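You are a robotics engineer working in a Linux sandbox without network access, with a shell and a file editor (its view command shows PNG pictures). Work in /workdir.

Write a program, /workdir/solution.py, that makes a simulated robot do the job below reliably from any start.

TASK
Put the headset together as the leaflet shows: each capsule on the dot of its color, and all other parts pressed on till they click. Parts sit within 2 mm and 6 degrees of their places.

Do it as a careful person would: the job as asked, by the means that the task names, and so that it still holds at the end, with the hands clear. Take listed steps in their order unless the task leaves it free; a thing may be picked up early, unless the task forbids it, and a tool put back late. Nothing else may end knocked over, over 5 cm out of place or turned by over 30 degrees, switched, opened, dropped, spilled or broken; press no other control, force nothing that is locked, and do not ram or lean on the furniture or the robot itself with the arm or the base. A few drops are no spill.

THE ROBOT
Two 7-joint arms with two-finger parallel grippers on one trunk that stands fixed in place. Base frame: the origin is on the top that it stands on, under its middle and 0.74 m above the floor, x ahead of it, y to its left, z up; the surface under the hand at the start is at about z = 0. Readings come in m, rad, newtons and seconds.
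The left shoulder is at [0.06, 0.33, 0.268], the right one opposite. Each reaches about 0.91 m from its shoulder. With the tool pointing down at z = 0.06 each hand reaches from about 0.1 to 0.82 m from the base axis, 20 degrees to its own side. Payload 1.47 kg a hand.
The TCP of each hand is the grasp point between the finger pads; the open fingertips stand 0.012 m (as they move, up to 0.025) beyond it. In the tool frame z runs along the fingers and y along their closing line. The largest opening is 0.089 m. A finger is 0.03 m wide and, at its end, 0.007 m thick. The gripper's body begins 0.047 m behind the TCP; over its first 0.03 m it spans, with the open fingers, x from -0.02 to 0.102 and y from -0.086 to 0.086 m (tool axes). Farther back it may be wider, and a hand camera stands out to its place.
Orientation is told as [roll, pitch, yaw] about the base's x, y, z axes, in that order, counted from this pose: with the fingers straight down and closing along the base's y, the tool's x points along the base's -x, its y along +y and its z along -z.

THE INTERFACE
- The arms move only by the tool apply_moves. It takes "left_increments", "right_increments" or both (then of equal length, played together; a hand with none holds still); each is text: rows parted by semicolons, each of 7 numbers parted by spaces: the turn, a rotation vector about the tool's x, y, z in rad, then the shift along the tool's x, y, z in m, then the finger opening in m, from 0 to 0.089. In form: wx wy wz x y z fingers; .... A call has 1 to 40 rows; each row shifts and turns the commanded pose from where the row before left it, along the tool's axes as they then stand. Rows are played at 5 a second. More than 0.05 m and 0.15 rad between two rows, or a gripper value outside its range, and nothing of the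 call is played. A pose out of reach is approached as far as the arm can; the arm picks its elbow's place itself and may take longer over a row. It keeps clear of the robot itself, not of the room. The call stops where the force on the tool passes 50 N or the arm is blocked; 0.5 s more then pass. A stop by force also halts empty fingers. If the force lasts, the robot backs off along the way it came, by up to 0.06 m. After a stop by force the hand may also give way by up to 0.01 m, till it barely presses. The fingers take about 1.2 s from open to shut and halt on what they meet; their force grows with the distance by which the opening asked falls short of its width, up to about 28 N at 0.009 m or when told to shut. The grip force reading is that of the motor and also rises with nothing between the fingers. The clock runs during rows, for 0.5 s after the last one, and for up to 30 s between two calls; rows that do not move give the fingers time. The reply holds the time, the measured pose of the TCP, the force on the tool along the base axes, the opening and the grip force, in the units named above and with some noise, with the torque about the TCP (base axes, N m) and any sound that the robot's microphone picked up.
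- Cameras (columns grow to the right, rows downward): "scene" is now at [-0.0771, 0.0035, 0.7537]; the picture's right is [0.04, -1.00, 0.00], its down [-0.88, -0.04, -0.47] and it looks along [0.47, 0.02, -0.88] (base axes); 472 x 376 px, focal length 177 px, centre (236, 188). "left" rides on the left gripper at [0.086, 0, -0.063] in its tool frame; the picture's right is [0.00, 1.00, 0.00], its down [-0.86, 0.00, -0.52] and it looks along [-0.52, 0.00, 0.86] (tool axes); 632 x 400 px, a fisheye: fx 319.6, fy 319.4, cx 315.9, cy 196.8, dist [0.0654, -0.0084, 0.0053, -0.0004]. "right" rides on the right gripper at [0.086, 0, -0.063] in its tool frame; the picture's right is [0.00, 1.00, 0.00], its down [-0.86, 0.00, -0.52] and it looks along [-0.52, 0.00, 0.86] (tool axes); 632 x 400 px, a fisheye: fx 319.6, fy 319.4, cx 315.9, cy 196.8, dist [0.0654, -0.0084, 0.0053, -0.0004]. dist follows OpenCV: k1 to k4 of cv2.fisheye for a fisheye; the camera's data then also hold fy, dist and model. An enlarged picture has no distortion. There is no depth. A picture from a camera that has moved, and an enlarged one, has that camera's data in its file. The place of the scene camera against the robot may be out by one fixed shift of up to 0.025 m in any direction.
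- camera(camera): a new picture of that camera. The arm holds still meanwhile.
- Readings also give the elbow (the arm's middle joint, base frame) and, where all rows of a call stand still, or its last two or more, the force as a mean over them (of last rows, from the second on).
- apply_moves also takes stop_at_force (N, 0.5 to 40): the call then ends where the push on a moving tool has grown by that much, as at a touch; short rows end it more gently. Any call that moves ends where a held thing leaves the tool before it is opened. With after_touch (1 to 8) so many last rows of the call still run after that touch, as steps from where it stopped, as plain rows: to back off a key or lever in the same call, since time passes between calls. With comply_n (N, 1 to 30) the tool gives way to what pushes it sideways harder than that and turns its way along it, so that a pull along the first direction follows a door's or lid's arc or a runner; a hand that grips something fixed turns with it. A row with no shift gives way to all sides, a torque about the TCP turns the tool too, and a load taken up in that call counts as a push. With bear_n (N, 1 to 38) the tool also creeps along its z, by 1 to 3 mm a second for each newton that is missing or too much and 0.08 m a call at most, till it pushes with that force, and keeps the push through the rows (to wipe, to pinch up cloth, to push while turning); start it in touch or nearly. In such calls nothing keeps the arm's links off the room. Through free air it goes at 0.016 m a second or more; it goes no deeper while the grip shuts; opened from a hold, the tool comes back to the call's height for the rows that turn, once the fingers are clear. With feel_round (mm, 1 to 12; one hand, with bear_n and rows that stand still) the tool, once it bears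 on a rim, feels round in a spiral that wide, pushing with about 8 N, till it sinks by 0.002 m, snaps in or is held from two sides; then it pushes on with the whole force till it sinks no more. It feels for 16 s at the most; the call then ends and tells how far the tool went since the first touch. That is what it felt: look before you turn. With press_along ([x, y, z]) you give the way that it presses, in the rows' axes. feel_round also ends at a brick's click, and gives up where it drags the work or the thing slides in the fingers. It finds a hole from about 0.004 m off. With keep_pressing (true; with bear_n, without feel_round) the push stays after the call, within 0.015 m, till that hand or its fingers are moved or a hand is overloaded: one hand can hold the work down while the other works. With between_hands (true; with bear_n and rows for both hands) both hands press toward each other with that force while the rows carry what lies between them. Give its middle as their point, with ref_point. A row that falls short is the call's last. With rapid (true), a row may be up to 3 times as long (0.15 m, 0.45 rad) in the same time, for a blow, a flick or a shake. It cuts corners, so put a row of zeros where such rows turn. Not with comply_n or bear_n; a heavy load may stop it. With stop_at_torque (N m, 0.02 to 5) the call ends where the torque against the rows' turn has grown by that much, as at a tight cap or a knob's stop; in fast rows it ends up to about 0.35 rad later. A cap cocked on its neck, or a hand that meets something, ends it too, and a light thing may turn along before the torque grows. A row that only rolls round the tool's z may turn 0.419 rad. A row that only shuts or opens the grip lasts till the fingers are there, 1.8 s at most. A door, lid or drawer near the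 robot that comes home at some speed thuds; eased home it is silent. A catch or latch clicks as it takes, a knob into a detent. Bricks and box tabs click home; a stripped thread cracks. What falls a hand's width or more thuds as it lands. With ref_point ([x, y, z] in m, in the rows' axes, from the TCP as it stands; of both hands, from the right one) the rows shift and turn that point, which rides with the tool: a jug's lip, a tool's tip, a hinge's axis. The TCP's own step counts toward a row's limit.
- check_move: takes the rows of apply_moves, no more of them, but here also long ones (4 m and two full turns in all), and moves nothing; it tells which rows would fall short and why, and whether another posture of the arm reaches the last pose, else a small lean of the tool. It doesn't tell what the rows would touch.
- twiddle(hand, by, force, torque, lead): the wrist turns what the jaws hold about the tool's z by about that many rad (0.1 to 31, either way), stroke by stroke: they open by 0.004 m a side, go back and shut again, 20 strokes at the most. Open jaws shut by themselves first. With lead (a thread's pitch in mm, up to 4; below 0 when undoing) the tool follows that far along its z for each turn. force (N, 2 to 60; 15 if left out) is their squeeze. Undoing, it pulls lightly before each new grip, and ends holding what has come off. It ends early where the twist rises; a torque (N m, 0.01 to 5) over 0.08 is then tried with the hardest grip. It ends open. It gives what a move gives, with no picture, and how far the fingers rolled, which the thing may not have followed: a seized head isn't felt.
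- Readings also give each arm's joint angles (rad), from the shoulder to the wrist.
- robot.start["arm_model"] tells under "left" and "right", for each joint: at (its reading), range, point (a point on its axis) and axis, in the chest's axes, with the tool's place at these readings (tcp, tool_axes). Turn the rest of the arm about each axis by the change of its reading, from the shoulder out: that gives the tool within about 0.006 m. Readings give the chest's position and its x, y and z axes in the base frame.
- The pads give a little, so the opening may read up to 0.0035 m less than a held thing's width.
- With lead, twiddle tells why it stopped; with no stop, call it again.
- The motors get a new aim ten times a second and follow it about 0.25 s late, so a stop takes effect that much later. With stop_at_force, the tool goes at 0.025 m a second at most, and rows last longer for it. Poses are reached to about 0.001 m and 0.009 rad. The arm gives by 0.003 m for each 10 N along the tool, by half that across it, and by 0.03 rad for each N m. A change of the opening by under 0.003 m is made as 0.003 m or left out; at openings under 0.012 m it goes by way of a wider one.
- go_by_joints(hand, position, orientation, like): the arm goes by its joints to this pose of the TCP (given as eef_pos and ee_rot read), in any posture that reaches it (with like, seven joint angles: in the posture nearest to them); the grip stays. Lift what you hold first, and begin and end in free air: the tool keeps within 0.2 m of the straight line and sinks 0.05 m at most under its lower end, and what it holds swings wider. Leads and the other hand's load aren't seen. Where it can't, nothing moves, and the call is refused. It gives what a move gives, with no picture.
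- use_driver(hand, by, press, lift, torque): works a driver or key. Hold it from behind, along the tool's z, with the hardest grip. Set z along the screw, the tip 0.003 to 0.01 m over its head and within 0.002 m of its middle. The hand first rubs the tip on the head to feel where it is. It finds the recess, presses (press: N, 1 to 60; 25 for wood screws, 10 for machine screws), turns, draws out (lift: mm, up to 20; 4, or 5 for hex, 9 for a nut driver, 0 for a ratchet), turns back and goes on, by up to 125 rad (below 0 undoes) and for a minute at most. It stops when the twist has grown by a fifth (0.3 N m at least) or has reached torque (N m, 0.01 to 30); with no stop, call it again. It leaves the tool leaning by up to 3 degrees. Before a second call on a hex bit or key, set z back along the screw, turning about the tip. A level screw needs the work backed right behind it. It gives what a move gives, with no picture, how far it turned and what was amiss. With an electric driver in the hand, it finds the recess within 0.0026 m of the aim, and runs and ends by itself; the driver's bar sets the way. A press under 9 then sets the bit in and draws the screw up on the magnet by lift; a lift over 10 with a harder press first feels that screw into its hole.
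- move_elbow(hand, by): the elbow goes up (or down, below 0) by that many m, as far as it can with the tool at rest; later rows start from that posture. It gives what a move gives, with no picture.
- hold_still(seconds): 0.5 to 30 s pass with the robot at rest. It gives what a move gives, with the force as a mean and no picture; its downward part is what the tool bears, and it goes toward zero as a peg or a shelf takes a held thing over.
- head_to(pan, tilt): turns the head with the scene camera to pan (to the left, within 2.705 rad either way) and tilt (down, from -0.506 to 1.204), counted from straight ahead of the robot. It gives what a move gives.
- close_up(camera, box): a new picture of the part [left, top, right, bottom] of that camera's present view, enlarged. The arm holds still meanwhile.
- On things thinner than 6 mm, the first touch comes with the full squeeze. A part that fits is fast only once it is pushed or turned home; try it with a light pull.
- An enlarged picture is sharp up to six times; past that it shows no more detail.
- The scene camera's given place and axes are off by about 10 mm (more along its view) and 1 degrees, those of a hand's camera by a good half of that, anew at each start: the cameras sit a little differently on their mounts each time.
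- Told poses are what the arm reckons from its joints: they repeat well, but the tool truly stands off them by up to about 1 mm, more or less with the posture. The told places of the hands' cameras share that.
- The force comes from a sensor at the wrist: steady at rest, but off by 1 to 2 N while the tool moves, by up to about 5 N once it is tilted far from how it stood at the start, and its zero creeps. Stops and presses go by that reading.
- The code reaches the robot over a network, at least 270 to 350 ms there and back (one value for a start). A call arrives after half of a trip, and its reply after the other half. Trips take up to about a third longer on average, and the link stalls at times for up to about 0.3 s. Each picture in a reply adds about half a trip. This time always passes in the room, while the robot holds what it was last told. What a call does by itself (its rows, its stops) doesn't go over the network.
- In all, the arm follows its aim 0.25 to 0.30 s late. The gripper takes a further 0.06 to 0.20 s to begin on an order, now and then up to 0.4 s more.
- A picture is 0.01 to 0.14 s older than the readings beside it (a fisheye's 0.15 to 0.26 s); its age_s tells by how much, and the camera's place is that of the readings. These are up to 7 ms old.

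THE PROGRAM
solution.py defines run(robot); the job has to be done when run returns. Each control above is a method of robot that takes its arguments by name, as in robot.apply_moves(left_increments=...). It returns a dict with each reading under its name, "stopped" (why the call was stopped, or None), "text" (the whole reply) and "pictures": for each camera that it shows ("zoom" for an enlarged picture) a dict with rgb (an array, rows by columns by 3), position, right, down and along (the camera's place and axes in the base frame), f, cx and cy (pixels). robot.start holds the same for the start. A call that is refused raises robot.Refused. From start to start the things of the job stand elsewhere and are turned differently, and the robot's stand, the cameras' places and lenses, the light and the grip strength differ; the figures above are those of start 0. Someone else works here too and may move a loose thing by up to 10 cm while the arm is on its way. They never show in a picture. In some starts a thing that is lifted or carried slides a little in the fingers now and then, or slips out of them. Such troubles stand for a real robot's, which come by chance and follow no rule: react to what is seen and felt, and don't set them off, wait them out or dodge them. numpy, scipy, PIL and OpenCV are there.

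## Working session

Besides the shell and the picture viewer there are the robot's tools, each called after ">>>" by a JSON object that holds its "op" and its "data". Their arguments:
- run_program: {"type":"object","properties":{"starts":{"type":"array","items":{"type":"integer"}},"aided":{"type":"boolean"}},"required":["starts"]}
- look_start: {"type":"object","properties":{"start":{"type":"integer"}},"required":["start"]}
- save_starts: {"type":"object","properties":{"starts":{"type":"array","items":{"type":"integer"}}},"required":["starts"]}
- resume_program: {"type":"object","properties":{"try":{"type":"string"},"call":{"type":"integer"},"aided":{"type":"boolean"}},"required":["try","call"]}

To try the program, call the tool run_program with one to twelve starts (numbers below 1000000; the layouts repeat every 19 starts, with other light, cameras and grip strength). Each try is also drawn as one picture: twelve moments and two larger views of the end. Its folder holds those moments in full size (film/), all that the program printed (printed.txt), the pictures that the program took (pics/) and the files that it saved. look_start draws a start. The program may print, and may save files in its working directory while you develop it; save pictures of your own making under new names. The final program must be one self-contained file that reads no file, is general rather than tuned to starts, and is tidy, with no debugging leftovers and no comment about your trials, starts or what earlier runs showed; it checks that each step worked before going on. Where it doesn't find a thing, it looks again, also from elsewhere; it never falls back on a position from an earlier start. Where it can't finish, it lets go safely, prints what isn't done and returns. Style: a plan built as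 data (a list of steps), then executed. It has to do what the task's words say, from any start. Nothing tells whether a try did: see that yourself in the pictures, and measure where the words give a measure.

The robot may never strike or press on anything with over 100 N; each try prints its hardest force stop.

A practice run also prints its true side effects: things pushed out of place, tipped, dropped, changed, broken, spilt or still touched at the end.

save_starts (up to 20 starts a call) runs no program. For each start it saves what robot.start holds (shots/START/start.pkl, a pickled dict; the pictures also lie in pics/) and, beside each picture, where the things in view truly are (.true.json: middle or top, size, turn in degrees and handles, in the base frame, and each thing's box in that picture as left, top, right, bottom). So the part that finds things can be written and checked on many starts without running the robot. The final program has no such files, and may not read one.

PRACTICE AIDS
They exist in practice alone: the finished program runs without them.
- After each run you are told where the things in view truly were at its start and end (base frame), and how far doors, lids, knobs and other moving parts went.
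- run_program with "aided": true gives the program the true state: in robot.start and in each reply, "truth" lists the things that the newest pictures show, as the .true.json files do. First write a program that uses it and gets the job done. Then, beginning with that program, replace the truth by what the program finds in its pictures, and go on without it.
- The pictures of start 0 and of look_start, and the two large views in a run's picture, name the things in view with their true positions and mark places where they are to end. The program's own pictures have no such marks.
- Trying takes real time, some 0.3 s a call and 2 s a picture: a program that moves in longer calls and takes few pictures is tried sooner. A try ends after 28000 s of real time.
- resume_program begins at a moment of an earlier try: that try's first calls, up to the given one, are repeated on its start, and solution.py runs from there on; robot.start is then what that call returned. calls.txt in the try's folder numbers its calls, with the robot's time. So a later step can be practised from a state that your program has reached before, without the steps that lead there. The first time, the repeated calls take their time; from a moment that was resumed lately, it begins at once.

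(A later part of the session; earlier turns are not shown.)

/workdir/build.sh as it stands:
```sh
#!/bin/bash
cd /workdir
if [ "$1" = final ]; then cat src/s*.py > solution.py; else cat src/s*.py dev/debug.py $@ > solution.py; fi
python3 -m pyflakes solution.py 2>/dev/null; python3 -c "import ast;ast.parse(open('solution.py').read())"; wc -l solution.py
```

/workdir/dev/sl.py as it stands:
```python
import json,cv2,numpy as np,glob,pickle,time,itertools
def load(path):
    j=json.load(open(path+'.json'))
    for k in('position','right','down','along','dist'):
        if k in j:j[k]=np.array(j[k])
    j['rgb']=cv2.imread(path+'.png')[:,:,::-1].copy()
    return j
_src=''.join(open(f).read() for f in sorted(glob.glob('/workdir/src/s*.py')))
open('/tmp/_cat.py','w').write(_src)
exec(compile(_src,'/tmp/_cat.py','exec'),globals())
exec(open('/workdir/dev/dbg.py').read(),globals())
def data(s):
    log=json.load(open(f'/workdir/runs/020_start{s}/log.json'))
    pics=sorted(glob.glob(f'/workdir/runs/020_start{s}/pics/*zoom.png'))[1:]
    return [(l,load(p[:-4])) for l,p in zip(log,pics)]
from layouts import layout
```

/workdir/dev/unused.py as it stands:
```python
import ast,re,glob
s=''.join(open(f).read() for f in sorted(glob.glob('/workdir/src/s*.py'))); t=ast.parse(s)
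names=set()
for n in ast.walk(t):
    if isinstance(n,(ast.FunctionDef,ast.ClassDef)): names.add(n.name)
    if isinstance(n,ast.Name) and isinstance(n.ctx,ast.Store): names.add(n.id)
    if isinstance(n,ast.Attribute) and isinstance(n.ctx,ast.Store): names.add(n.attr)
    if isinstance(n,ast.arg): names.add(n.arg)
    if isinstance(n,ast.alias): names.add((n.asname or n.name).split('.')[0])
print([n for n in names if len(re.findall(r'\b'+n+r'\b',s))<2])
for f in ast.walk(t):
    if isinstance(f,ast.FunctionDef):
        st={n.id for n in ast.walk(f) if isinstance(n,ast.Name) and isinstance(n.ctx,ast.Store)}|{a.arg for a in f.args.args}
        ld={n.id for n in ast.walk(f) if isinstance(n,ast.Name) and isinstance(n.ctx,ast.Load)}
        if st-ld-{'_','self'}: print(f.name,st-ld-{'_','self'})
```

```bash
cd /workdir; L(){ grep -v "guess" runs/046_start$1/log.txt | sed 's/\[[0-9]*s c/[c/; s/  */ /g' | awk -F'[c\\]]' -v a=$2 -v b=$3 '$2>=a && $2<=b' | cut -c1-190; }; L 164 225 320| grep -v "cannot\|no path"; echo ....; L 164 345 416 | grep -v "cannot\|no path"; echo; L 105 352 368
```

```text
[c225] fingers 49 -> 49.9 5.7 N
[c226] picture 31 left [321.8 224.9 26.2] y-2.88 open 49.9
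[c226] fit cushion r4/250 q0.55/158 [321.2 224.8 -0. ] y-2.88 moved 0.4
[c227] place cushion onto the blue dot
[c231] approach left cost 0.4 [386.5 475.3 45.2] y-2.18 twist 0.5 reach 357
[c232] picture 32 left [369. 450.7 90.5] y-2.18 t0.01 open 49.9
[c232] load q0.57/158 shift [ 0.3 -0.1 -0. ] tilt 0.01
[c232] fit frame r12/250 q0.72/471 [436.5 459.2 -0. ] y-0.34 moved 3.5
[c232] fit frame r1/34.7 q0.80/267 [436.4 459.2 -0. ] y-0.34 moved 0.1
[c234] sink 5 N -> False at -0.0 [390.9 476.4 59.2] clicks 2 F[0.1 0. 0.1]
[c236] lined up [ 0.6 -0.1 -0.3]
[c237] fingers 53.5 -> 54.7 1.8 N
[c238] ! 3 (left hand): the force on the tool changed by as much as was asked | heard None
[c238] sink 4 N -> True at 8.7 [390.8 476.5 54.7] clicks 2 F[-0.1 0.1 0.6]
[c239] ! 3 (left hand): the force on the tool changed by as much as was asked | heard None
[c239] sink 4 N -> True at 8.7 [390.9 476.5 54.7] clicks 2 F[-0.1 0.1 0.7]
[c240] picture 33 left [390.9 476.5 54.7] y-2.17 open 54.7
[c240] height 1.0 (by hand 9.5)
[c242] press cushion onto the blue dot
[c246] approach left cost 0.1 [389.4 476. 64.3] y-2.18 twist 0.5 reach 360
[c248] picture 34 left [372.8 450.9 109.1] y-2.17 open 35.5
[c248] fit cushion r4/32 q0.72/178 [390.4 475.6 20. ] y-0.34 moved 1.1
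[c250] sink 5 N -> False at 0.2 [389.1 476.3 64.5] clicks 2 F[0.1 0.1 0.3]
[c251] ! 12 (left hand): the force on the tool changed by as much as was asked | heard snap
[c251] sink 24 N -> True at 17.9 [390.1 476.6 60.2] clicks 3 F[-0.7 0.7 2.1]
[c252] done: cushion onto the blue dot
[c252] pick cushion [640.1 272. -0. ] y-0.00
[c255] approach left cost 0.3 [640.1 272. 26.6] y-2.88 twist 0.4 reach 583
[c257] picture 35 left [640.5 271.9 71.6] y-2.88 open 71.7
[c257] fit cushion r12/250 q0.68/170 [638.4 271.1 -0. ] y-0.00 moved 2.0
[c259] sink 5 N -> False at 0.5 [638.4 271.2 27.1] clicks 3 F[0.1 0.5 0.3]
[c260] fingers 49 -> 50.6 4.0 N
[c261] fingers 49 -> 50.6 4.3 N
[c262] picture 36 left [638.3 271. 28.8] y-2.87 open 50.6
[c262] fit cushion r4/250 q0.58/156 [638.6 271.1 -0. ] y-2.88 moved 0.2
[c263] place cushion onto the red dot
[c267] approach left cost 0.0 [483.4 442.3 47.8] y-2.69 twist 0.2 reach 437
[c268] picture 37 left [457. 429.5 92.9] y-2.69 open 49.9
[c268] load q0.61/158 shift [-0.1 0.2 -0. ] tilt 0.01
[c268] fit frame r12/250 q0.57/351 [438.5 459.3 -0. ] y-0.34 moved 2.0
[c268] fit frame r1/34.7 q0.70/259 [438.5 459.3 -0. ] y-0.34 moved 0.0
[c270] sink 5 N -> False at -0.0 [485.2 442.8 61.8] clicks 3 F[0.2 0.3 0. ]
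[c271] lined up [-0.4 0.2 -0. ]
[c272] fingers 53.5 -> 54.1 0.7 N
[c273] ! 5 (left hand): the force on the tool changed by as much as was asked | heard None
[c273] sink 4 N -> True at 7.6 [486.3 443.1 56.2] clicks 3 F[0.8 0.4 2.4]
[c274] sink 4 N -> False at -0.7 [485.5 442. 47.9] clicks 3 F[0.2 0. 0.2]
[c275] picture 38 left [485.5 442. 47.9] y-2.69 open 53.1
[c275] height -2.5 (by hand 0.1)
[c277] press cushion onto the red dot
[c281] approach left cost 0.0 [485.6 442.6 64.3] y-2.70 twist 0.2 reach 440
[c283] picture 39 left [458.6 429.8 108.9] y-2.70 open 36.5
[c283] fit cushion r4/32 q0.21/177 [485.2 442.8 20. ] y-0.34 moved 0.5
[c283] fit frame r12/250 q0.47/223 [436.4 463.2 -0. ] y-0.33 moved 4.7
[c283] fit cushion r4/32 q0.21/177 [485.2 442.8 20. ] y-0.33 moved 4.3
[c283] setback at cushion onto the red dot: the cushion does not show clearly on the red dot
[c283] press cushion onto the red dot
[c286] approach left cost 1.5 [483.7 446.8 64.3] y2.28 twist -1.1 reach 439
[c288] picture 40 left [463.9 469.3 108.9] y2.28 open 36.5
[c288] fit frame r12/250 q0.51/389 [435.2 461.7 -0. ] y-0.34 moved 2.4
[c288] fit cushion r4/32 q0.22/158 [487.7 437.3 20. ] y-0.34 moved 9.3
[c288] setback at cushion onto the red dot: the cushion is not on the red dot
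[c293] picture 41 left [426.6 463.6 299.9] y2.68 t0.54 open 89.0
[c293] fit frame r1/90 q0.88/238 [438.4 461.6 -0. ] y-0.31 moved 0.6
[c293] kept frame q0.69/660 [437.7 462. -0. ] y-0.32
[c293] kept boom q0.65/446 [516.5 340.3 0. ] y0.88
[c293] found cushion q0.87/173 [491.6 435.1 16.7] y-1.30 t0.72
[c293] missing: []
[c293] examine cushion [491.6 435.1 16.7] y-1.30 t0.72
[c296] approach left cost -0.8 [511.3 459.9 68.3] y-2.09 t0.26 twist 0.8 reach 522
[c298] picture 42 left [511.1 459.6 112.9] y-2.10 t0.26 open 89.0
[c301] elbow left [190.8 399.9 526. ] [-0.7 0.4 0.7 2. -0.4 1.1 -0.4] 
[c302] approach left cost -0.0 [523.9 413. 68.3] y2.62 t0.26 twist -0.7 reach 526
[c304] picture 43 left [523.6 412.8 113.5] y2.62 t0.26 open 89.0
[c304] examined cushion q0.77/311 [489.8 436. 17.3] y-1.08 t0.73
[c304] pick cushion [489.8 436. 17.3] y-1.08 t0.73
[c307] approach left cost 1.0 [494. 427.8 36.8] y2.06 t0.26 twist -1.3 reach 468
[c309] picture 44 left [494. 427.4 82.2] y2.06 t0.26 open 70.7
[c309] free fit cushion r4 q0.74/154 [489. 437.3 18.2] y-1.08 t0.94 low -3.5 moved 0.6
[c311] sink 5 N -> False at -0.4 [494.1 428.4 36. ] clicks 3 F[ 0.4 0.7 -0.1]
[c312] fingers 49 -> 55.0 27.2 N
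[c313] fingers 49 -> 55.0 27.2 N
[c314] picture 45 left [494.1 428.3 36.2] y2.05 t0.26 open 55.0
[c314] free fit cushion r4 q0.65/161 [490.3 435.7 17.8] y-1.08 t0.67 low 1.4 moved 1.4
[c315] put down cushion near [489. 437.3 18.2] y-1.08 t0.94
[c318] elbow left [177. 441. 518.] [-1. 0.4 0.6 2.1 0.3 0.7 -1.7] 
[c319] approach left cost 4.5 [566.6 441.7 26.3] y2.05 t0.41 twist -1.3 reach 502
[c320] ! 19 (left hand): the force on the tool changed by as much as was asked | heard None
[c320] sink 4 N -> True at 1.1 [566.8 441.6 26.4] clicks 3 F[-1.3 0.3 0.6]
....
[c345] place cushion onto the red dot
[c349] approach left cost 1.7 [485. 446.3 45.9] y2.29 twist -1.1 reach 440
[c350] picture 50 left [465.4 469.2 90.7] y2.29 open 50.6
[c350] load q0.58/161 shift [-0.2 -0. -0. ] tilt 0.00
[c350] fit frame r12/250 q0.58/474 [436. 463.6 -0. ] y-0.32 moved 2.5
[c350] fit frame r1/34.7 q0.75/265 [436. 463.6 -0. ] y-0.32 moved 0.0
[c352] sink 5 N -> False at 0.4 [483.1 447.8 60.3] clicks 3 F[-0.1 0.5 0. ]
[c353] lined up [-0.5 0.3 -0.1]
[c354] fingers 53.5 -> 55.0 6.0 N
[c355] ! 7 (left hand): the force on the tool changed by as much as was asked | heard None
[c355] sink 4 N -> True at 2.7 [483. 448.5 49.4] clicks 3 F[-0.1 0.3 0.1]
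[c356] ! 2 (left hand): the force on the tool changed by as much as was asked | heard None
[c356] sink 4 N -> True at 2.6 [483.4 448.4 49.3] clicks 3 F[-0.3 0. 0.2]
[c357] picture 51 left [483.4 448.4 49.3] y2.30 open 55.0
[c357] height 3.5 (by hand 3.4)
[c358] fingers 49 -> 55.0 26.5 N
[c362] approach left cost 1.7 [483.3 448.1 45.9] y2.30 twist -1.1 reach 439
[c363] picture 52 left [463.4 470.4 91. ] y2.29 open 55.0
[c363] load q0.63/159 shift [0.6 0.1 0. ] tilt 0.00
[c363] fit frame r12/250 q0.56/475 [436.1 463.4 -0. ] y-0.32 moved 0.2
[c363] fit frame r1/34.7 q0.75/263 [436.1 463.4 -0. ] y-0.32 moved 0.0
[c365] sink 5 N -> False at -0.7 [483.4 447.7 59.2] clicks 3 F[-0.1 0.4 -0.1]
[c368] lined up [ 0.6 -0.4 0.2]
[c369] fingers 53.5 -> 55.0 5.8 N
[c370] ! 7 (left hand): the force on the tool changed by as much as was asked | heard None
[c370] sink 4 N -> True at 1.8 [484.5 447.4 48.5] clicks 3 F[-0.1 0.3 -0.2]
[c371] sink 4 N -> False at 1.4 [484.7 447.4 48.1] clicks 3 F[-0.3 0.1 1.3]
[c372] picture 53 left [484.7 447.4 48.1] y2.30 open 55.0
[c372] height 4.0 (by hand 2.2)
[c373] fingers 49 -> 55.0 26.9 N
[c377] approach left cost 1.7 [483.4 448. 45.9] y2.30 twist -1.1 reach 439
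[c378] picture 54 left [463.3 470.4 90.6] y2.30 open 55.0
[c378] load q0.38/162 shift [ 0. -0.1 0. ] tilt 0.00
[c378] fit frame r12/250 q0.55/477 [436.5 463.2 -0. ] y-0.32 moved 0.5
[c378] fit frame r1/34.7 q0.75/263 [436.5 463.2 -0. ] y-0.32 moved 0.0
[c380] sink 5 N -> False at -0.0 [483.6 447.6 59.9] clicks 3 F[-0.2 0.5 0.1]
[c381] lined up [ 0.1 -0.1 0.1]
[c382] fingers 53.5 -> 55.0 6.5 N
[c383] sink 4 N -> False at 0.5 [484.7 447.7 47.2] clicks 3 F[-0.5 0.3 1.6]
[c384] picture 55 left [484.7 447.7 47.2] y2.30 open 55.0
[c384] height 3.5 (by hand 1.3)
[c385] fingers 49 -> 55.0 26.1 N
[c386] setback at cushion onto the red dot: the cushion does not go onto the red dot
[c386] put down cushion near [484.3 447.6 64.5] y2.30
[c389] approach left cost 5.6 [564.1 447.6 26.9] y-2.94 twist -0.0 reach 518
[c390] ! 19 (left hand): the force on the tool changed by as much as was asked | heard None
[c390] sink 4 N -> True at 1.8 [564.7 447.6 27.7] clicks 3 F[-0.4 0.5 0.3]
[c392] examine cushion [564.3 447.6 0. ] y-2.93
[c396] approach left cost -0.6 [581.5 417.9 53.7] y2.09 t0.26 twist -1.2 reach 557
[c398] picture 56 left [581.5 418.3 98.9] y2.10 t0.26 open 89.0
[c401] approach left cost -0.5 [555.5 480.8 53.7] y-1.31 t0.26 twist 1.5 reach 525
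[c403] picture 57 left [555.2 480.8 99.5] y-1.31 t0.26 open 89.0
[c403] examined cushion q0.54/350 [564.3 448.5 0. ] y-1.50
[c403] pick cushion [564.3 448.5 0. ] y-1.50
[c406] approach left cost 0.4 [564.3 448.5 26.6] y-2.29 twist 0.6 reach 518
[c408] picture 58 left [564. 448.9 71.7] y-2.29 open 70.7
[c408] fit cushion r12/250 q0.68/168 [564.9 447.6 0. ] y-1.50 moved 1.0
[c410] sink 5 N -> False at -0.6 [565.1 447.2 26. ] clicks 3 F[-0.2 0.3 0. ]
[c413] picture 59 left [564.9 447.3 26.5] y-2.29 open 47.7
[c413] fit cushion r4/250 q0.37/160 [565.7 447.2 0. ] y-2.29 moved 1.0
[c414] ! 4 (left hand): the held thing left the tool | heard None
[c415] picture 60 left [564.7 446.8 59.8] y-2.29 open 48.6
[c415] fit cushion r2/250 q0.12/163 [563.6 448.7 33.3] y-2.29 moved 2.9
[c415] setback at cushion onto the red dot: the cushion has left the fingers

[c358] cannot follow right [-11.4 176.5 30.2] y2.67 t0.52 9 right hand would fall short: row 10, 11, 12, 13 (row 10: the arm would meet the other arm; short by 0.037 m and 0.279 rad; another
[c359] cannot follow right [-11.4 176.5 30.2] y2.67 t0.52 9 right hand would fall short: row 8, 9, 10, 11 (row 8: the arm would meet the other arm; short by 0.022 m and 0.052 rad; another po
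[c360] cannot follow right [-11.4 176.5 30.2] y2.67 t0.52 9 right hand would fall short: row 10, 11, 12, 13 (row 10: the arm would meet the other arm; short by 0.037 m and 0.279 rad; another
[c361] cannot follow right [-11.4 176.5 30.2] y2.67 t0.52 9 right hand would fall short: row 8, 9, 10, 11 (row 8: the arm would meet the other arm; short by 0.022 m and 0.052 rad; another po
[c362] cannot follow right [-11.4 176.5 30.2] y2.67 t0.52 9 right hand would fall short: row 10, 11, 12, 13 (row 10: the arm would meet the other arm; short by 0.037 m and 0.279 rad; another
[c363] cannot follow right [-11.4 176.5 30.2] y2.67 t0.52 9 right hand would fall short: row 8, 9, 10, 11 (row 8: the arm would meet the other arm; short by 0.022 m and 0.052 rad; another po
[c364] cannot follow right [-11.4 176.5 30.2] y2.67 t0.52 9 right hand would fall short: row 10, 11, 12, 13 (row 10: the arm would meet the other arm; short by 0.037 m and 0.279 rad; another
[c365] cannot follow right [-11.4 176.5 30.2] y2.67 t0.52 9 right hand would fall short: row 8, 9, 10, 11 (row 8: the arm would meet the other arm; short by 0.022 m and 0.052 rad; another po
[c366] cannot follow right [-11.4 176.5 30.2] y2.67 t0.52 9 right hand would fall short: row 10, 11, 12, 13 (row 10: the arm would meet the other arm; short by 0.037 m and 0.279 rad; another
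[c367] cannot follow right [-11.4 176.5 30.2] y2.67 t0.52 9 right hand would fall short: row 8, 9, 10, 11 (row 8: the arm would meet the other arm; short by 0.022 m and 0.052 rad; another po
[c367] setback at boom onto the peg: no hand gets there
[c367] shift boom from [-16.5 179. 0. ] y1.10
[c367] pick boom [-16.5 179. 0. ] y1.10
```

```bash
cd /workdir/dev; python3 ov.py 046_start164 3 0.7 33r 51r 55r 37r 38r 39r; cd ..; grep -h "height" runs/04[0256]*/log.txt | grep "by hand" | awk '{print $4}' | sort -n | uniq -c | tr '\n' ' ' | sed 's/  */ /g'
```

```text
 1 -2.5 1 -0.0 10 0.0 18 0.5 26 1.0 20 1.5 11 2.0 1 2.5 1 3.0 4 3.5 1 4.0 1 4.5 1 5.0 1 6.5 1 9.0 1 11.1 1 13.1 1 13.2 1 13.5 1 13.8 1 13.9 1 14.4 1 14.5 1 14.6 1 17.3 1 18.7 1 19.0 2 19.2 1 19.4 1 19.5 2 19.6 1 19.8 1 19.9 1 20.0 1 20.1 1 20.3 2 20.4 1 20.5 3 20.6 1 21.8 1 22.0 1 22.2 1 22.4 1 22.8 1 22.9 1 24.4 1 30.4 1 35.7 1 36.8 1 37.1 1 37.6 
```

View /tmp/a.png

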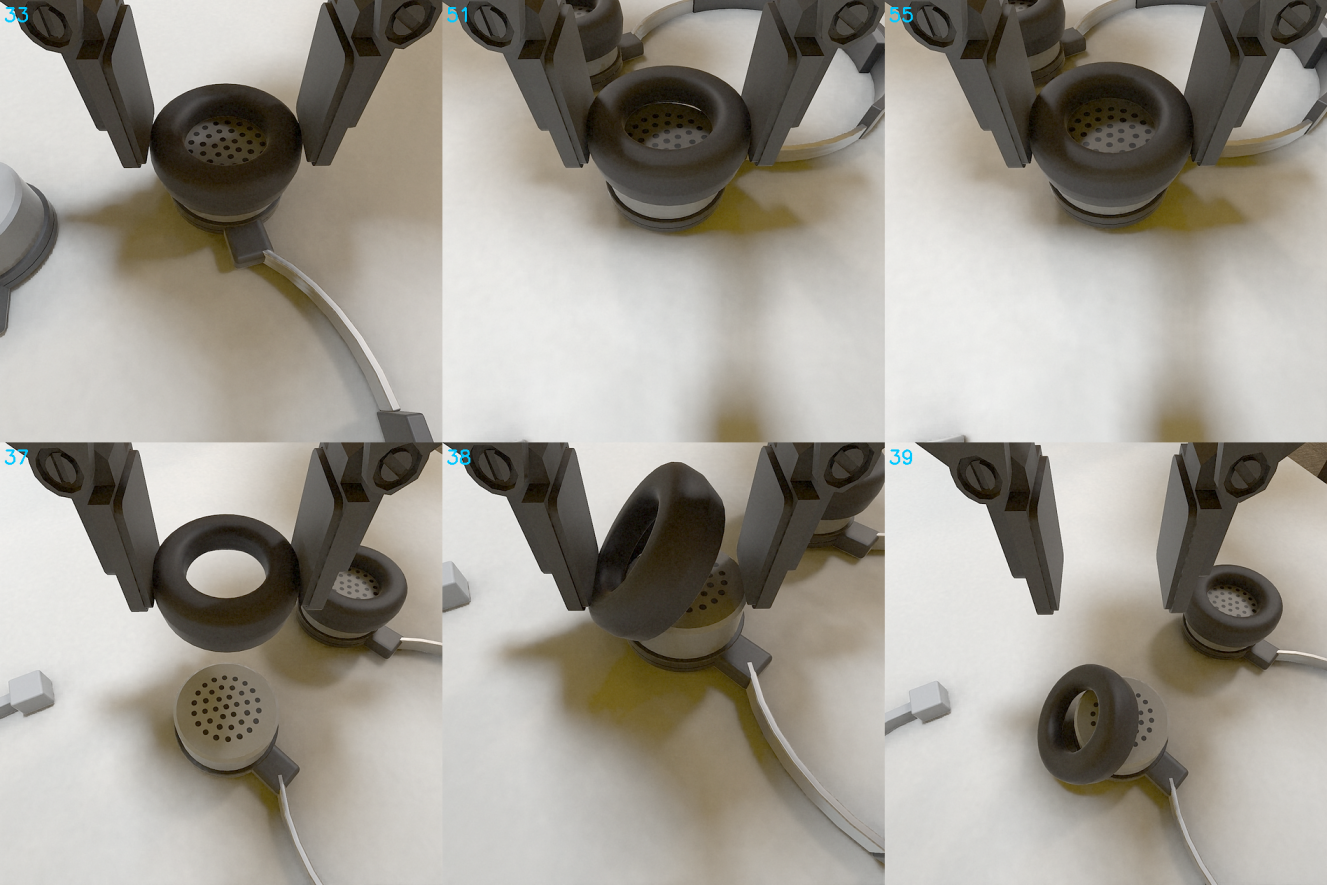

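```bash
cd /workdir; cp -r src /tmp/src_046; ./build.sh final; sed -n 1,92p solution.py; cd dev; python3 unused.py; cd ..; grep -n "#" solution.py | grep -v "# ---" | cut -c1-130; grep -n -i "trial\|start [0-9]\|debug\|open(\|truth\|print(" solution.py
```

```text
1902 solution.py
"""Puts the headset together in the order of its leaflet.

Each hand's camera is calibrated on its own fingers. The parts are found by fitting the edges of
their shapes to pictures, are measured again in the grip and at their seats, and are pressed on
until the microphone hears them click. After a setback the robot takes stock and tries again.
"""
import contextlib
import copy
import functools
import itertools
import math
from collections import namedtuple

import cv2
import numpy as np
from scipy.spatial.transform import Rotation

# ----------------------------------------------------------------------------
# Geometry (millimetres and radians throughout)
# ----------------------------------------------------------------------------

UP = np.array([0.0, 0.0, 1.0])
NO_POSTS = np.zeros((0, 4))


def unit(v):
    return v / (np.linalg.norm(v, axis=-1, keepdims=True) + 1e-12)


def wrap(angle):
    return (angle + np.pi) % (2 * np.pi) - np.pi


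def turn(rotvec):
    return Rotation.from_rotvec(rotvec).as_matrix()


def radial(angles):
    return np.stack([np.cos(angles), np.sin(angles), np.zeros_like(angles)], -1)


def thinned(rows, most):
    """At most so many of the rows, evenly picked from the first to the last."""
    return rows[np.linspace(0, len(rows) - 1, min(most, len(rows))).round().astype(int)]


def circle(radius, height, count=16):
    return radial(np.arange(count) * 2 * np.pi / count) * radius + UP * height


def rectangle(x, y, half_x, half_y):
    return [(x - half_x, y - half_y), (x + half_x, y - half_y),
            (x + half_x, y + half_y), (x - half_x, y + half_y)]


def rounded(half_width, bottom, top, radius):
    """The outline of a rectangle whose two lower corners are rounded."""
    arc = radial(np.radians([0, 45, 90]))[:, :2] * radius
    corner = [half_width - radius, -bottom - radius] + arc
    return np.vstack([corner * [-1, -1], corner[::-1] * [1, -1],
                      [(half_width, top), (-half_width, top)]])


def strip(line, half_width):
    """The outline of a band of even width along a polyline."""
    line = np.array(line, float)
    side = unit(np.gradient(line, axis=0))[:, ::-1] * [-half_width, half_width]
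    return np.vstack([line - side, (line + side)[::-1]])


def in_polygon(polygon, x, y):
    inside = np.zeros(len(x), bool)
    for (x0, y0), (x1, y1) in zip(polygon, np.roll(polygon, -1, 0)):
        if y0 != y1:
            inside ^= ((y0 > y) != (y1 > y)) & (x < x0 + (y - y0) * (x1 - x0) / (y1 - y0))
    return inside


def segment_gap(points, a, b):
    """How far the points are from the stretch between a and b."""
    share = np.clip((points - a) @ (b - a) / ((b - a) @ (b - a) + 1e-9), 0, 1)
    return np.linalg.norm(points - a - np.multiply.outer(share, b - a), axis=-1)


def post_gap(points, posts):
    """How far each point is from the nearest upright post (x, y, radius, top)."""
    gap = np.full(points.shape[:-1], np.inf)
    x, y, z = np.moveaxis(points, -1, 0)
    for post_x, post_y, radius, top in posts:
        gap = np.minimum(gap, np.maximum(np.hypot(x - post_x, y - post_y) - radius, z - top))
    return gap

['__str__', '__call__', '__mul__']
19:# Geometry (millimetres and radians throughout)
257:# Pictures, and fitting a shape's edges to them
311:        # The edge direction as a doubled angle, with a length that saturates with contrast.
511:# The headset. The frame's origin lies between its cups, y runs toward the band;
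512:# a loose part's origin is the middle of its underside (for the boom, of its block).
562:# Where to grip a thing: the middle of the pads (x, y, height of the fingertips), the hand's
563:# yaws, the thing's width there, the opening to ask for, and how unsafe the hold is.
565:# How a part goes on: the height of its underside when it is home, how far above that it may come
566:# to rest unpressed, the height from which it is lowered straight, from where the fingertips press
567:# it, with which forces in turn, the opening at which a soft part is round enough to go on, and
568:# the point between the pads about which it droops.
570:# `patch` lies where the thing has its colour; `posts` fill the room that it takes up.
571:# `lever` is about half its length, or 0 if it is round.
572:# A part is mounted in its first hold; the others serve to shift it.
772:# A hand. Its pose is level when the fingers point down: z up, x away from its camera.
780:# A finger's layers (pad, plate, rib, link): half width, height over the tip, corner radius, depths.
1070:# What stands in the way: the walls, the leaflet on its stand, and the robot's own columns
1165:# Finding a way for a hand
1170:# `place` is the hand's pose in the thing's axes; `quality` is that of the fit that measured it.
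1360:# Searching the table with the hands' cameras
1504:# The work
1581:    # Choosing how
1639:    # Handling
1847:        # A third press comes only after a close look has shown it in place: it went home unheard.
1858:# The plan, in the leaflet's order
1896:            print("done:", step)
1898:            print(f"setback at {step}: {setback}")
1900:        print("not done:", "; ".join(map(str, job.left_to_do())))
```

>>> {"op": "run_program", "data": {"starts": [300,301,302,303,304,305,306,307,308,309,310,311]}}

```text
start 300: the program ran to its end; ended at 585 s after 343 calls; force stops 0; side effects: none; picture: runs/047_start300/film.png
truly, at the start (base frame, m): headset frame middle [0.388, 0.042, 0.009], turned -98.0 degrees; blue speaker capsule middle [0.334, -0.273, 0.009], turned -104.0 degrees; red speaker capsule middle [0.242, -0.013, 0.009], turned -23.0 degrees; speaker grille middle [0.409, 0.187, 0.008], turned 60.0 degrees; ear cushion middle [0.339, 0.357, 0.008], turned -54.0 degrees; speaker grille middle [0.426, -0.198, 0.008], turned 102.0 degrees; ear cushion middle [0.484, -0.117, 0.008], turned 22.0 degrees; microphone boom middle [0.21, 0.334, 0.012], turned -4.0 degrees; foam windscreen middle [0.193, -0.022, 0.012], turned -81.0 degrees; headset leaflet middle [0.65, 0.124, 0.133], turned -87.0 degrees
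truly, at the end (base frame, m): headset frame middle [0.394, 0.038, 0.009], turned -98.0 degrees; blue speaker capsule middle [0.336, 0.087, 0.014], turned -38.0 degrees; red speaker capsule middle [0.323, -0.012, 0.014], turned -25.0 degrees; speaker grille middle [0.336, 0.087, 0.018], turned 38.0 degrees; ear cushion middle [0.323, -0.012, 0.027], turned -106.0 degrees; speaker grille middle [0.323, -0.012, 0.018], turned 109.0 degrees; ear cushion middle [0.336, 0.087, 0.027], turned 63.0 degrees; microphone boom middle [0.273, 0.104, 0.015], turned -98.0 degrees; foam windscreen middle [0.233, 0.083, 0.025], turned -56.0 degrees; headset leaflet middle [0.65, 0.124, 0.133], turned -87.0 degrees
done: get bearings
done: lay out frame
setback at blue capsule onto the blue dot: the blue capsule is not where it was
done: blue capsule onto the blue dot
done: red capsule onto the red dot
done: grille onto the blue dot
done: grille onto the red dot
done: cushion onto the blue dot
done: cushion onto the red dot
done: boom onto the peg
done: foam onto the pin
done: withdraw

start 301: the program ran to its end; ended at 509 s after 320 calls; force stops 0; side effects: none; picture: runs/047_start301/film.png
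truly, at the start (base frame, m): headset frame middle [0.353, -0.07, 0.009], turned 179.0 degrees; blue speaker capsule middle [0.225, -0.275, 0.009], turned 144.0 degrees; red speaker capsule middle [0.187, 0.072, 0.009], turned -20.0 degrees; speaker grille middle [0.498, 0.077, 0.008], turned 82.0 degrees; ear cushion middle [0.463, 0.209, 0.008], turned 26.0 degrees; speaker grille middle [0.36, -0.274, 0.008], turned 42.0 degrees; ear cushion middle [0.156, -0.056, 0.008], turned -48.0 degrees; microphone boom middle [0.314, 0.282, 0.012], turned -57.0 degrees; foam windscreen middle [0.447, -0.258, 0.012], turned 6.0 degrees; headset leaflet middle [0.652, 0.031, 0.133], turned -91.0 degrees
truly, at the end (base frame, m): headset frame middle [0.366, -0.071, 0.009], turned -178.0 degrees; blue speaker capsule middle [0.404, -0.006, 0.014], turned -172.0 degrees; red speaker capsule middle [0.305, -0.009, 0.014], turned -32.0 degrees; speaker grille middle [0.405, -0.006, 0.018], turned 24.0 degrees; ear cushion middle [0.405, -0.006, 0.027], turned -3.0 degrees; speaker grille middle [0.305, -0.009, 0.018], turned 90.0 degrees; ear cushion middle [0.305, -0.009, 0.027], turned -32.0 degrees; microphone boom middle [0.41, 0.059, 0.015], turned -178.0 degrees; foam windscreen middle [0.383, 0.094, 0.025], turned 55.0 degrees; headset leaflet middle [0.652, 0.031, 0.133], turned -91.0 degrees
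done: get bearings
done: lay out frame
done: blue capsule onto the blue dot
done: red capsule onto the red dot
done: grille onto the blue dot
done: grille onto the red dot
done: cushion onto the blue dot
done: cushion onto the red dot
done: boom onto the peg
done: foam onto the pin
done: withdraw

start 302: the program ran to its end; ended at 630 s after 378 calls; force stops 0; side effects: none; picture: runs/047_start302/film.png
truly, at the start (base frame, m): headset frame middle [0.343, 0.004, 0.009], turned 165.0 degrees; blue speaker capsule middle [0.195, -0.2, 0.009], turned 112.0 degrees; red speaker capsule middle [0.187, -0.051, 0.009], turned 58.0 degrees; speaker grille middle [0.429, 0.187, 0.008], turned 10.0 degrees; ear cushion middle [0.245, 0.181, 0.008], turned 45.0 degrees; speaker grille middle [0.169, 0.065, 0.008], turned 161.0 degrees; ear cushion middle [0.345, -0.181, 0.008], turned 39.0 degrees; microphone boom middle [0.118, 0.22, 0.012], turned -6.0 degrees; foam windscreen middle [0.125, -0.156, 0.012], turned 53.0 degrees; headset leaflet middle [0.605, -0.104, 0.133], turned -93.0 degrees
truly, at the end (base frame, m): headset frame middle [0.354, -0.004, 0.009], turned 166.0 degrees; blue speaker capsule middle [0.41, 0.048, 0.014], turned 127.0 degrees; red speaker capsule middle [0.313, 0.073, 0.014], turned 45.0 degrees; speaker grille middle [0.41, 0.048, 0.018], turned -50.0 degrees; ear cushion middle [0.41, 0.048, 0.027], turned 46.0 degrees; speaker grille middle [0.313, 0.073, 0.018], turned 144.0 degrees; ear cushion middle [0.313, 0.073, 0.027], turned 73.0 degrees; microphone boom middle [0.433, 0.108, 0.015], turned 166.0 degrees; foam windscreen middle [0.418, 0.15, 0.025], turned 111.0 degrees; headset leaflet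 middle [0.605, -0.104, 0.133], turned -93.0 degrees
done: get bearings
done: lay out frame
done: blue capsule onto the blue dot
done: red capsule onto the red dot
done: grille onto the blue dot
done: grille onto the red dot
done: cushion onto the blue dot
done: cushion onto the red dot
done: boom onto the peg
done: foam onto the pin
done: withdraw

start 303: the program ran to its end; ended at 4392 s after 2419 calls; force stops 0; side effects: none; picture: runs/047_start303/film.png
truly, at the start (base frame, m): headset frame middle [0.234, -0.341, 0.009], turned -180.0 degrees; blue speaker capsule middle [0.227, -0.187, 0.009], turned 58.0 degrees; red speaker capsule middle [0.196, 0.109, 0.009], turned 177.0 degrees; speaker grille middle [0.379, 0.078, 0.008], turned 104.0 degrees; ear cushion middle [0.525, 0.128, 0.008], turned -10.0 degrees; speaker grille middle [0.275, -0.044, 0.008], turned -6.0 degrees; ear cushion middle [0.377, -0.308, 0.008], turned 58.0 degrees; microphone boom middle [0.073, 0.141, 0.012], turned -74.0 degrees; foam windscreen middle [0.347, -0.477, 0.012], turned -3.0 degrees; headset leaflet middle [0.586, -0.178, 0.133], turned -90.0 degrees
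truly, at the end (base frame, m): headset frame middle [0.145, -0.334, 0.009], turned -177.0 degrees; blue speaker capsule middle [0.227, -0.187, 0.009], turned 58.0 degrees; red speaker capsule middle [0.196, 0.109, 0.009], turned 177.0 degrees; speaker grille middle [0.379, 0.078, 0.008], turned 104.0 degrees; ear cushion middle [0.525, 0.128, 0.008], turned -10.0 degrees; speaker grille middle [0.275, -0.044, 0.008], turned -6.0 degrees; ear cushion middle [0.377, -0.308, 0.008], turned 58.0 degrees; microphone boom middle [0.073, 0.141, 0.012], turned -74.0 degrees; foam windscreen middle [0.347, -0.477, 0.012], turned -3.0 degrees
done: get bearings
setback at lay out frame: the frame is not where it was
setback at lay out frame: not found: frame
setback at lay out frame: the frame is not where it was
setback at lay out frame: no hand gets there
setback at lay out frame: no hand gets there
setback at lay out frame: the frame is not where it was
setback at lay out frame: not found: frame
setback at lay out frame: not found: frame
setback at lay out frame: not found: frame
setback at lay out frame: not found: frame
setback at lay out frame: not found: frame
setback at lay out frame: not found: frame
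setback at lay out frame: not found: frame
setback at lay out frame: not found: frame
setback at lay out frame: not found: frame
setback at lay out frame: not found: frame
setback at lay out frame: not found: frame, grille
setback at lay out frame: not found: frame
setback at lay out frame: not found: frame
setback at lay out frame: not found: frame
not done: lay out frame; blue capsule onto the blue dot; red capsule onto the red dot; grille onto the blue dot; grille onto the red dot; cushion onto the blue dot; cushion onto the red dot; boom onto the peg; foam onto the pin; withdraw

start 304: the program ran to its end; ended at 10160 s after 3243 calls; force stops 0; side effects: none; picture: runs/047_start304/film.png
truly, at the start (base frame, m): headset frame middle [0.395, 0.019, 0.009], turned -89.0 degrees; blue speaker capsule middle [0.187, -0.134, 0.009], turned 113.0 degrees; red speaker capsule middle [0.255, 0.237, 0.009], turned 66.0 degrees; speaker grille middle [0.327, -0.118, 0.008], turned 78.0 degrees; ear cushion middle [0.335, 0.202, 0.008], turned -130.0 degrees; speaker grille middle [0.48, -0.251, 0.008], turned -62.0 degrees; ear cushion middle [0.16, -0.242, 0.008], turned -151.0 degrees; microphone boom middle [0.5, 0.349, 0.012], turned -83.0 degrees; foam windscreen middle [0.373, -0.193, 0.012], turned 4.0 degrees; headset leaflet middle [0.622, 0.022, 0.133], turned -90.0 degrees
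truly, at the end (base frame, m): headset frame middle [0.399, 0.017, 0.009], turned -88.0 degrees; blue speaker capsule middle [0.333, 0.055, 0.014], turned 54.0 degrees; red speaker capsule middle [0.337, -0.044, 0.014], turned 71.0 degrees; speaker grille middle [0.333, 0.056, 0.018], turned 94.0 degrees; ear cushion middle [0.333, 0.056, 0.027], turned -145.0 degrees; speaker grille middle [0.337, -0.044, 0.018], turned 14.0 degrees; ear cushion middle [0.16, -0.242, 0.008], turned -151.0 degrees; microphone boom middle [0.5, 0.349, 0.012], turned -83.0 degrees; foam windscreen middle [0.373, -0.193, 0.012], turned 4.0 degrees; headset leaflet middle [0.622, 0.022, 0.133], turned -90.0 degrees
done: get bearings
done: lay out frame
done: blue capsule onto the blue dot
done: red capsule onto the red dot
done: grille onto the blue dot
done: grille onto the red dot
done: cushion onto the blue dot
setback at cushion onto the red dot: the cushion is not where it was
setback at cushion onto the red dot: the cushion does not stand upright yet
setback at cushion onto the red dot: the cushion does not stand upright yet
setback at cushion onto the red dot: not found: cushion
setback at cushion onto the red dot: not found: cushion
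setback at cushion onto the red dot: not found: cushion
setback at cushion onto the red dot: not found: cushion
setback at cushion onto the red dot: not found: cushion
setback at cushion onto the red dot: not found: cushion
setback at cushion onto the red dot: not found: cushion
setback at cushion onto the red dot: not found: cushion
setback at cushion onto the red dot: not found: cushion
setback at cushion onto the red dot: not found: cushion
setback at cushion onto the red dot: not found: cushion
setback at cushion onto the red dot: not found: cushion
setback at cushion onto the red dot: not found: cushion
setback at cushion onto the red dot: not found: cushion
setback at cushion onto the red dot: not found: cushion
setback at cushion onto the red dot: not found: cushion
setback at cushion onto the red dot: not found: cushion
not done: cushion onto the red dot; boom onto the peg; foam onto the pin; withdraw

start 305: the program ran to its end; ended at 773 s after 434 calls; force stops 0; side effects: none; picture: runs/047_start305/film.png
truly, at the start (base frame, m): headset frame middle [0.277, 0.321, 0.009], turned -36.0 degrees; blue speaker capsule middle [0.139, 0.021, 0.009], turned -130.0 degrees; red speaker capsule middle [0.542, 0.321, 0.009], turned 3.0 degrees; speaker grille middle [0.486, 0.367, 0.008], turned 60.0 degrees; ear cushion middle [0.345, 0.619, 0.008], turned 86.0 degrees; speaker grille middle [0.403, 0.089, 0.008], turned 59.0 degrees; ear cushion middle [0.267, -0.056, 0.008], turned -79.0 degrees; microphone boom middle [0.584, 0.413, 0.012], turned -40.0 degrees; foam windscreen middle [0.038, 0.229, 0.012], turned -171.0 degrees; headset leaflet middle [0.513, -0.059, 0.133], turned -138.0 degrees
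truly, at the end (base frame, m): headset frame middle [0.335, 0.263, 0.009], turned -4.0 degrees; blue speaker capsule middle [0.289, 0.202, 0.014], turned -76.0 degrees; red speaker capsule middle [0.388, 0.195, 0.014], turned -61.0 degrees; speaker grille middle [0.388, 0.195, 0.018], turned -4.0 degrees; ear cushion middle [0.388, 0.195, 0.027], turned 2.0 degrees; speaker grille middle [0.289, 0.202, 0.018], turned 84.0 degrees; ear cushion middle [0.289, 0.202, 0.027], turned -64.0 degrees; microphone boom middle [0.277, 0.139, 0.015], turned -3.0 degrees; foam windscreen middle [0.3, 0.101, 0.025], turned -84.0 degrees; headset leaflet middle [0.513, -0.059, 0.133], turned -138.0 degrees
done: get bearings
done: lay out frame
done: blue capsule onto the blue dot
done: red capsule onto the red dot
done: grille onto the blue dot
setback at grille onto the red dot: the grille does not show clearly on the red dot
done: grille onto the red dot
done: cushion onto the blue dot
setback at cushion onto the red dot: the cushion is not where it was
done: cushion onto the red dot
done: boom onto the peg
done: foam onto the pin
done: withdraw

start 306: the program ran to its end; ended at 636 s after 485 calls; force stops 0; side effects: none; picture: runs/047_start306/film.png
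truly, at the start (base frame, m): headset frame middle [0.343, 0.134, 0.009], turned -94.0 degrees; blue speaker capsule middle [0.227, 0.261, 0.009], turned -129.0 degrees; red speaker capsule middle [0.391, 0.369, 0.009], turned 60.0 degrees; speaker grille middle [0.364, 0.273, 0.008], turned -49.0 degrees; ear cushion middle [0.107, 0.09, 0.008], turned 147.0 degrees; speaker grille middle [0.377, -0.107, 0.008], turned 132.0 degrees; ear cushion middle [0.298, -0.294, 0.008], turned 145.0 degrees; microphone boom middle [0.24, 0.339, 0.012], turned -96.0 degrees; foam windscreen middle [0.159, 0.002, 0.012], turned -153.0 degrees; headset leaflet middle [0.59, 0.072, 0.133], turned -86.0 degrees
truly, at the end (base frame, m): headset frame middle [0.356, 0.123, 0.009], turned -94.0 degrees; blue speaker capsule middle [0.294, 0.168, 0.014], turned -135.0 degrees; red speaker capsule middle [0.288, 0.069, 0.014], turned 24.0 degrees; speaker grille middle [0.294, 0.169, 0.018], turned -67.0 degrees; ear cushion middle [0.294, 0.169, 0.027], turned 113.0 degrees; speaker grille middle [0.288, 0.069, 0.018], turned 143.0 degrees; ear cushion middle [0.288, 0.069, 0.027], turned -157.0 degrees; microphone boom middle [0.231, 0.18, 0.015], turned -94.0 degrees; foam windscreen middle [0.193, 0.157, 0.025], turned -155.0 degrees; headset leaflet middle [0.59, 0.072, 0.133], turned -86.0 degrees
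done: get bearings
done: lay out frame
done: blue capsule onto the blue dot
done: red capsule onto the red dot
done: grille onto the blue dot
done: grille onto the red dot
done: cushion onto the blue dot
setback at cushion onto the red dot: the cushion does not show clearly on the red dot
done: cushion onto the red dot
done: boom onto the peg
done: foam onto the pin
setback at withdraw: the right hand did not get through
done: withdraw

start 307: the program ran to its end; ended at 541 s after 328 calls; force stops 0; side effects: none; picture: runs/047_start307/film.png
truly, at the start (base frame, m): headset frame middle [0.394, -0.029, 0.009], turned 177.0 degrees; blue speaker capsule middle [0.243, -0.061, 0.009], turned -1.0 degrees; red speaker capsule middle [0.219, 0.272, 0.009], turned 56.0 degrees; speaker grille middle [0.418, 0.154, 0.008], turned 132.0 degrees; ear cushion middle [0.126, -0.008, 0.008], turned 176.0 degrees; speaker grille middle [0.258, -0.118, 0.008], turned -92.0 degrees; ear cushion middle [0.389, -0.417, 0.008], turned 177.0 degrees; microphone boom middle [0.351, 0.258, 0.012], turned -7.0 degrees; foam windscreen middle [0.306, -0.26, 0.012], turned -50.0 degrees; headset leaflet middle [0.651, 0.045, 0.133], turned -94.0 degrees
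truly, at the end (base frame, m): headset frame middle [0.41, -0.039, 0.009], turned 175.0 degrees; blue speaker capsule middle [0.456, 0.022, 0.014], turned -5.0 degrees; red speaker capsule middle [0.356, 0.03, 0.014], turned 5.0 degrees; speaker grille middle [0.456, 0.022, 0.018], turned 128.0 degrees; ear cushion middle [0.456, 0.022, 0.027], turned -172.0 degrees; speaker grille middle [0.357, 0.03, 0.018], turned -82.0 degrees; ear cushion middle [0.357, 0.03, 0.027], turned -112.0 degrees; microphone boom middle [0.469, 0.085, 0.015], turned 176.0 degrees; foam windscreen middle [0.446, 0.124, 0.025], turned -19.0 degrees; headset leaflet middle [0.651, 0.045, 0.133], turned -94.0 degrees
done: get bearings
done: lay out frame
done: blue capsule onto the blue dot
done: red capsule onto the red dot
done: grille onto the blue dot
done: grille onto the red dot
done: cushion onto the blue dot
done: cushion onto the red dot
done: boom onto the peg
done: foam onto the pin
done: withdraw

start 308: the program ran to its end; ended at 765 s after 447 calls; force stops 0; side effects: none; picture: runs/047_start308/film.png
truly, at the start (base frame, m): headset frame middle [0.312, -0.055, 0.009], turned -111.0 degrees; blue speaker capsule middle [0.15, -0.015, 0.009], turned 159.0 degrees; red speaker capsule middle [0.162, 0.098, 0.009], turned -12.0 degrees; speaker grille middle [0.172, 0.246, 0.008], turned -122.0 degrees; ear cushion middle [0.28, 0.222, 0.008], turned 121.0 degrees; speaker grille middle [0.272, -0.292, 0.008], turned 119.0 degrees; ear cushion middle [0.111, -0.231, 0.008], turned -60.0 degrees; microphone boom middle [0.189, 0.399, 0.012], turned 94.0 degrees; foam windscreen middle [0.061, -0.062, 0.012], turned 153.0 degrees; headset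 leaflet middle [0.552, 0.015, 0.133], turned -89.0 degrees
truly, at the end (base frame, m): headset frame middle [0.316, -0.054, 0.009], turned -111.0 degrees; blue speaker capsule middle [0.272, 0.008, 0.014], turned 153.0 degrees; red speaker capsule middle [0.236, -0.085, 0.014], turned -49.0 degrees; speaker grille middle [0.272, 0.007, 0.018], turned -114.0 degrees; ear cushion middle [0.272, 0.007, 0.027], turned 85.0 degrees; speaker grille middle [0.235, -0.086, 0.018], turned 114.0 degrees; ear cushion middle [0.235, -0.086, 0.027], turned -37.0 degrees; microphone boom middle [0.215, 0.038, 0.015], turned -112.0 degrees; foam windscreen middle [0.171, 0.028, 0.025], turned -155.0 degrees; headset leaflet middle [0.552, 0.015, 0.133], turned -89.0 degrees
done: get bearings
done: lay out frame
done: blue capsule onto the blue dot
done: red capsule onto the red dot
done: grille onto the blue dot
done: grille onto the red dot
done: cushion onto the blue dot
done: cushion onto the red dot
setback at boom onto the peg: no hand gets there
setback at boom onto the peg: the boom is not where it was
done: boom onto the peg
done: foam onto the pin
done: withdraw

start 309: the program ran to its end; ended at 590 s after 358 calls; force stops 0; side effects: none; picture: runs/047_start309/film.png
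truly, at the start (base frame, m): headset frame middle [0.377, -0.092, 0.009], turned -164.0 degrees; blue speaker capsule middle [0.273, 0.065, 0.009], turned 5.0 degrees; red speaker capsule middle [0.295, 0.163, 0.009], turned -159.0 degrees; speaker grille middle [0.375, 0.145, 0.008], turned 18.0 degrees; ear cushion middle [0.201, -0.154, 0.008], turned -104.0 degrees; speaker grille middle [0.28, -0.256, 0.008], turned -97.0 degrees; ear cushion middle [0.337, -0.341, 0.008], turned -171.0 degrees; microphone boom middle [0.171, 0.188, 0.012], turned 136.0 degrees; foam windscreen middle [0.244, -0.407, 0.012], turned -49.0 degrees; headset leaflet middle [0.644, -0.024, 0.133], turned -94.0 degrees
truly, at the end (base frame, m): headset frame middle [0.39, -0.085, 0.009], turned -164.0 degrees; blue speaker capsule middle [0.412, -0.013, 0.014], turned 21.0 degrees; red speaker capsule middle [0.316, -0.04, 0.014], turned -175.0 degrees; speaker grille middle [0.412, -0.012, 0.018], turned 4.0 degrees; ear cushion middle [0.412, -0.012, 0.027], turned -119.0 degrees; speaker grille middle [0.316, -0.04, 0.018], turned -36.0 degrees; ear cushion middle [0.316, -0.04, 0.027], turned -125.0 degrees; microphone boom middle [0.402, 0.052, 0.015], turned -165.0 degrees; foam windscreen middle [0.367, 0.081, 0.025], turned 29.0 degrees; headset leaflet middle [0.644, -0.024, 0.133], turned -94.0 degrees
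done: get bearings
done: lay out frame
done: blue capsule onto the blue dot
done: red capsule onto the red dot
done: grille onto the blue dot
done: grille onto the red dot
done: cushion onto the blue dot
done: cushion onto the red dot
done: boom onto the peg
done: foam onto the pin
done: withdraw

start 310: the program ran to its end; ended at 543 s after 331 calls; force stops 0; side effects: none; picture: runs/047_start310/film.png
truly, at the start (base frame, m): headset frame middle [0.42, 0.169, 0.009], turned -97.0 degrees; blue speaker capsule middle [0.253, -0.053, 0.009], turned -53.0 degrees; red speaker capsule middle [0.237, 0.002, 0.009], turned 96.0 degrees; speaker grille middle [0.519, 0.416, 0.008], turned -55.0 degrees; ear cushion middle [0.461, 0.316, 0.008], turned 158.0 degrees; speaker grille middle [0.398, -0.069, 0.008], turned -54.0 degrees; ear cushion middle [0.43, -0.296, 0.008], turned 151.0 degrees; microphone boom middle [0.211, 0.239, 0.012], turned 37.0 degrees; foam windscreen middle [0.206, -0.12, 0.012], turned 127.0 degrees; headset leaflet middle [0.653, 0.059, 0.133], turned -88.0 degrees
truly, at the end (base frame, m): headset frame middle [0.431, 0.168, 0.009], turned -97.0 degrees; blue speaker capsule middle [0.372, 0.217, 0.014], turned -14.0 degrees; red speaker capsule middle [0.36, 0.118, 0.014], turned 119.0 degrees; speaker grille middle [0.373, 0.217, 0.018], turned -92.0 degrees; ear cushion middle [0.373, 0.217, 0.027], turned 135.0 degrees; speaker grille middle [0.36, 0.117, 0.018], turned -47.0 degrees; ear cushion middle [0.36, 0.117, 0.027], turned -156.0 degrees; microphone boom middle [0.31, 0.232, 0.015], turned -97.0 degrees; foam windscreen middle [0.271, 0.211, 0.025], turned 162.0 degrees; headset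 leaflet middle [0.653, 0.059, 0.133], turned -88.0 degrees
done: get bearings
done: lay out frame
done: blue capsule onto the blue dot
done: red capsule onto the red dot
done: grille onto the blue dot
done: grille onto the red dot
done: cushion onto the blue dot
done: cushion onto the red dot
done: boom onto the peg
done: foam onto the pin
done: withdraw

start 311: the program ran to its end; ended at 593 s after 360 calls; force stops 0; side effects: none; picture: runs/047_start311/film.png
truly, at the start (base frame, m): headset frame middle [0.372, -0.001, 0.009], turned -166.0 degrees; blue speaker capsule middle [0.182, 0.049, 0.009], turned -129.0 degrees; red speaker capsule middle [0.366, 0.23, 0.009], turned 49.0 degrees; speaker grille middle [0.209, -0.02, 0.008], turned -176.0 degrees; ear cushion middle [0.146, 0.13, 0.008], turned 35.0 degrees; speaker grille middle [0.427, -0.317, 0.008], turned -2.0 degrees; ear cushion middle [0.317, -0.223, 0.008], turned -80.0 degrees; microphone boom middle [0.267, 0.337, 0.012], turned -36.0 degrees; foam windscreen middle [0.388, -0.17, 0.012], turned 106.0 degrees; headset leaflet middle [0.664, -0.013, 0.133], turned -90.0 degrees
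truly, at the end (base frame, m): headset frame middle [0.383, -0.005, 0.009], turned -167.0 degrees; blue speaker capsule middle [0.408, 0.068, 0.014], turned -100.0 degrees; red speaker capsule middle [0.311, 0.044, 0.014], turned 18.0 degrees; speaker grille middle [0.408, 0.067, 0.018], turned -148.0 degrees; ear cushion middle [0.408, 0.067, 0.027], turned 64.0 degrees; speaker grille middle [0.311, 0.044, 0.018], turned 71.0 degrees; ear cushion middle [0.311, 0.044, 0.027], turned -38.0 degrees; microphone boom middle [0.401, 0.131, 0.015], turned -166.0 degrees; foam windscreen middle [0.367, 0.161, 0.025], turned 136.0 degrees
done: get bearings
done: lay out frame
done: blue capsule onto the blue dot
done: red capsule onto the red dot
done: grille onto the blue dot
done: grille onto the red dot
done: cushion onto the blue dot
done: cushion onto the red dot
done: boom onto the peg
done: foam onto the pin
done: withdraw
```

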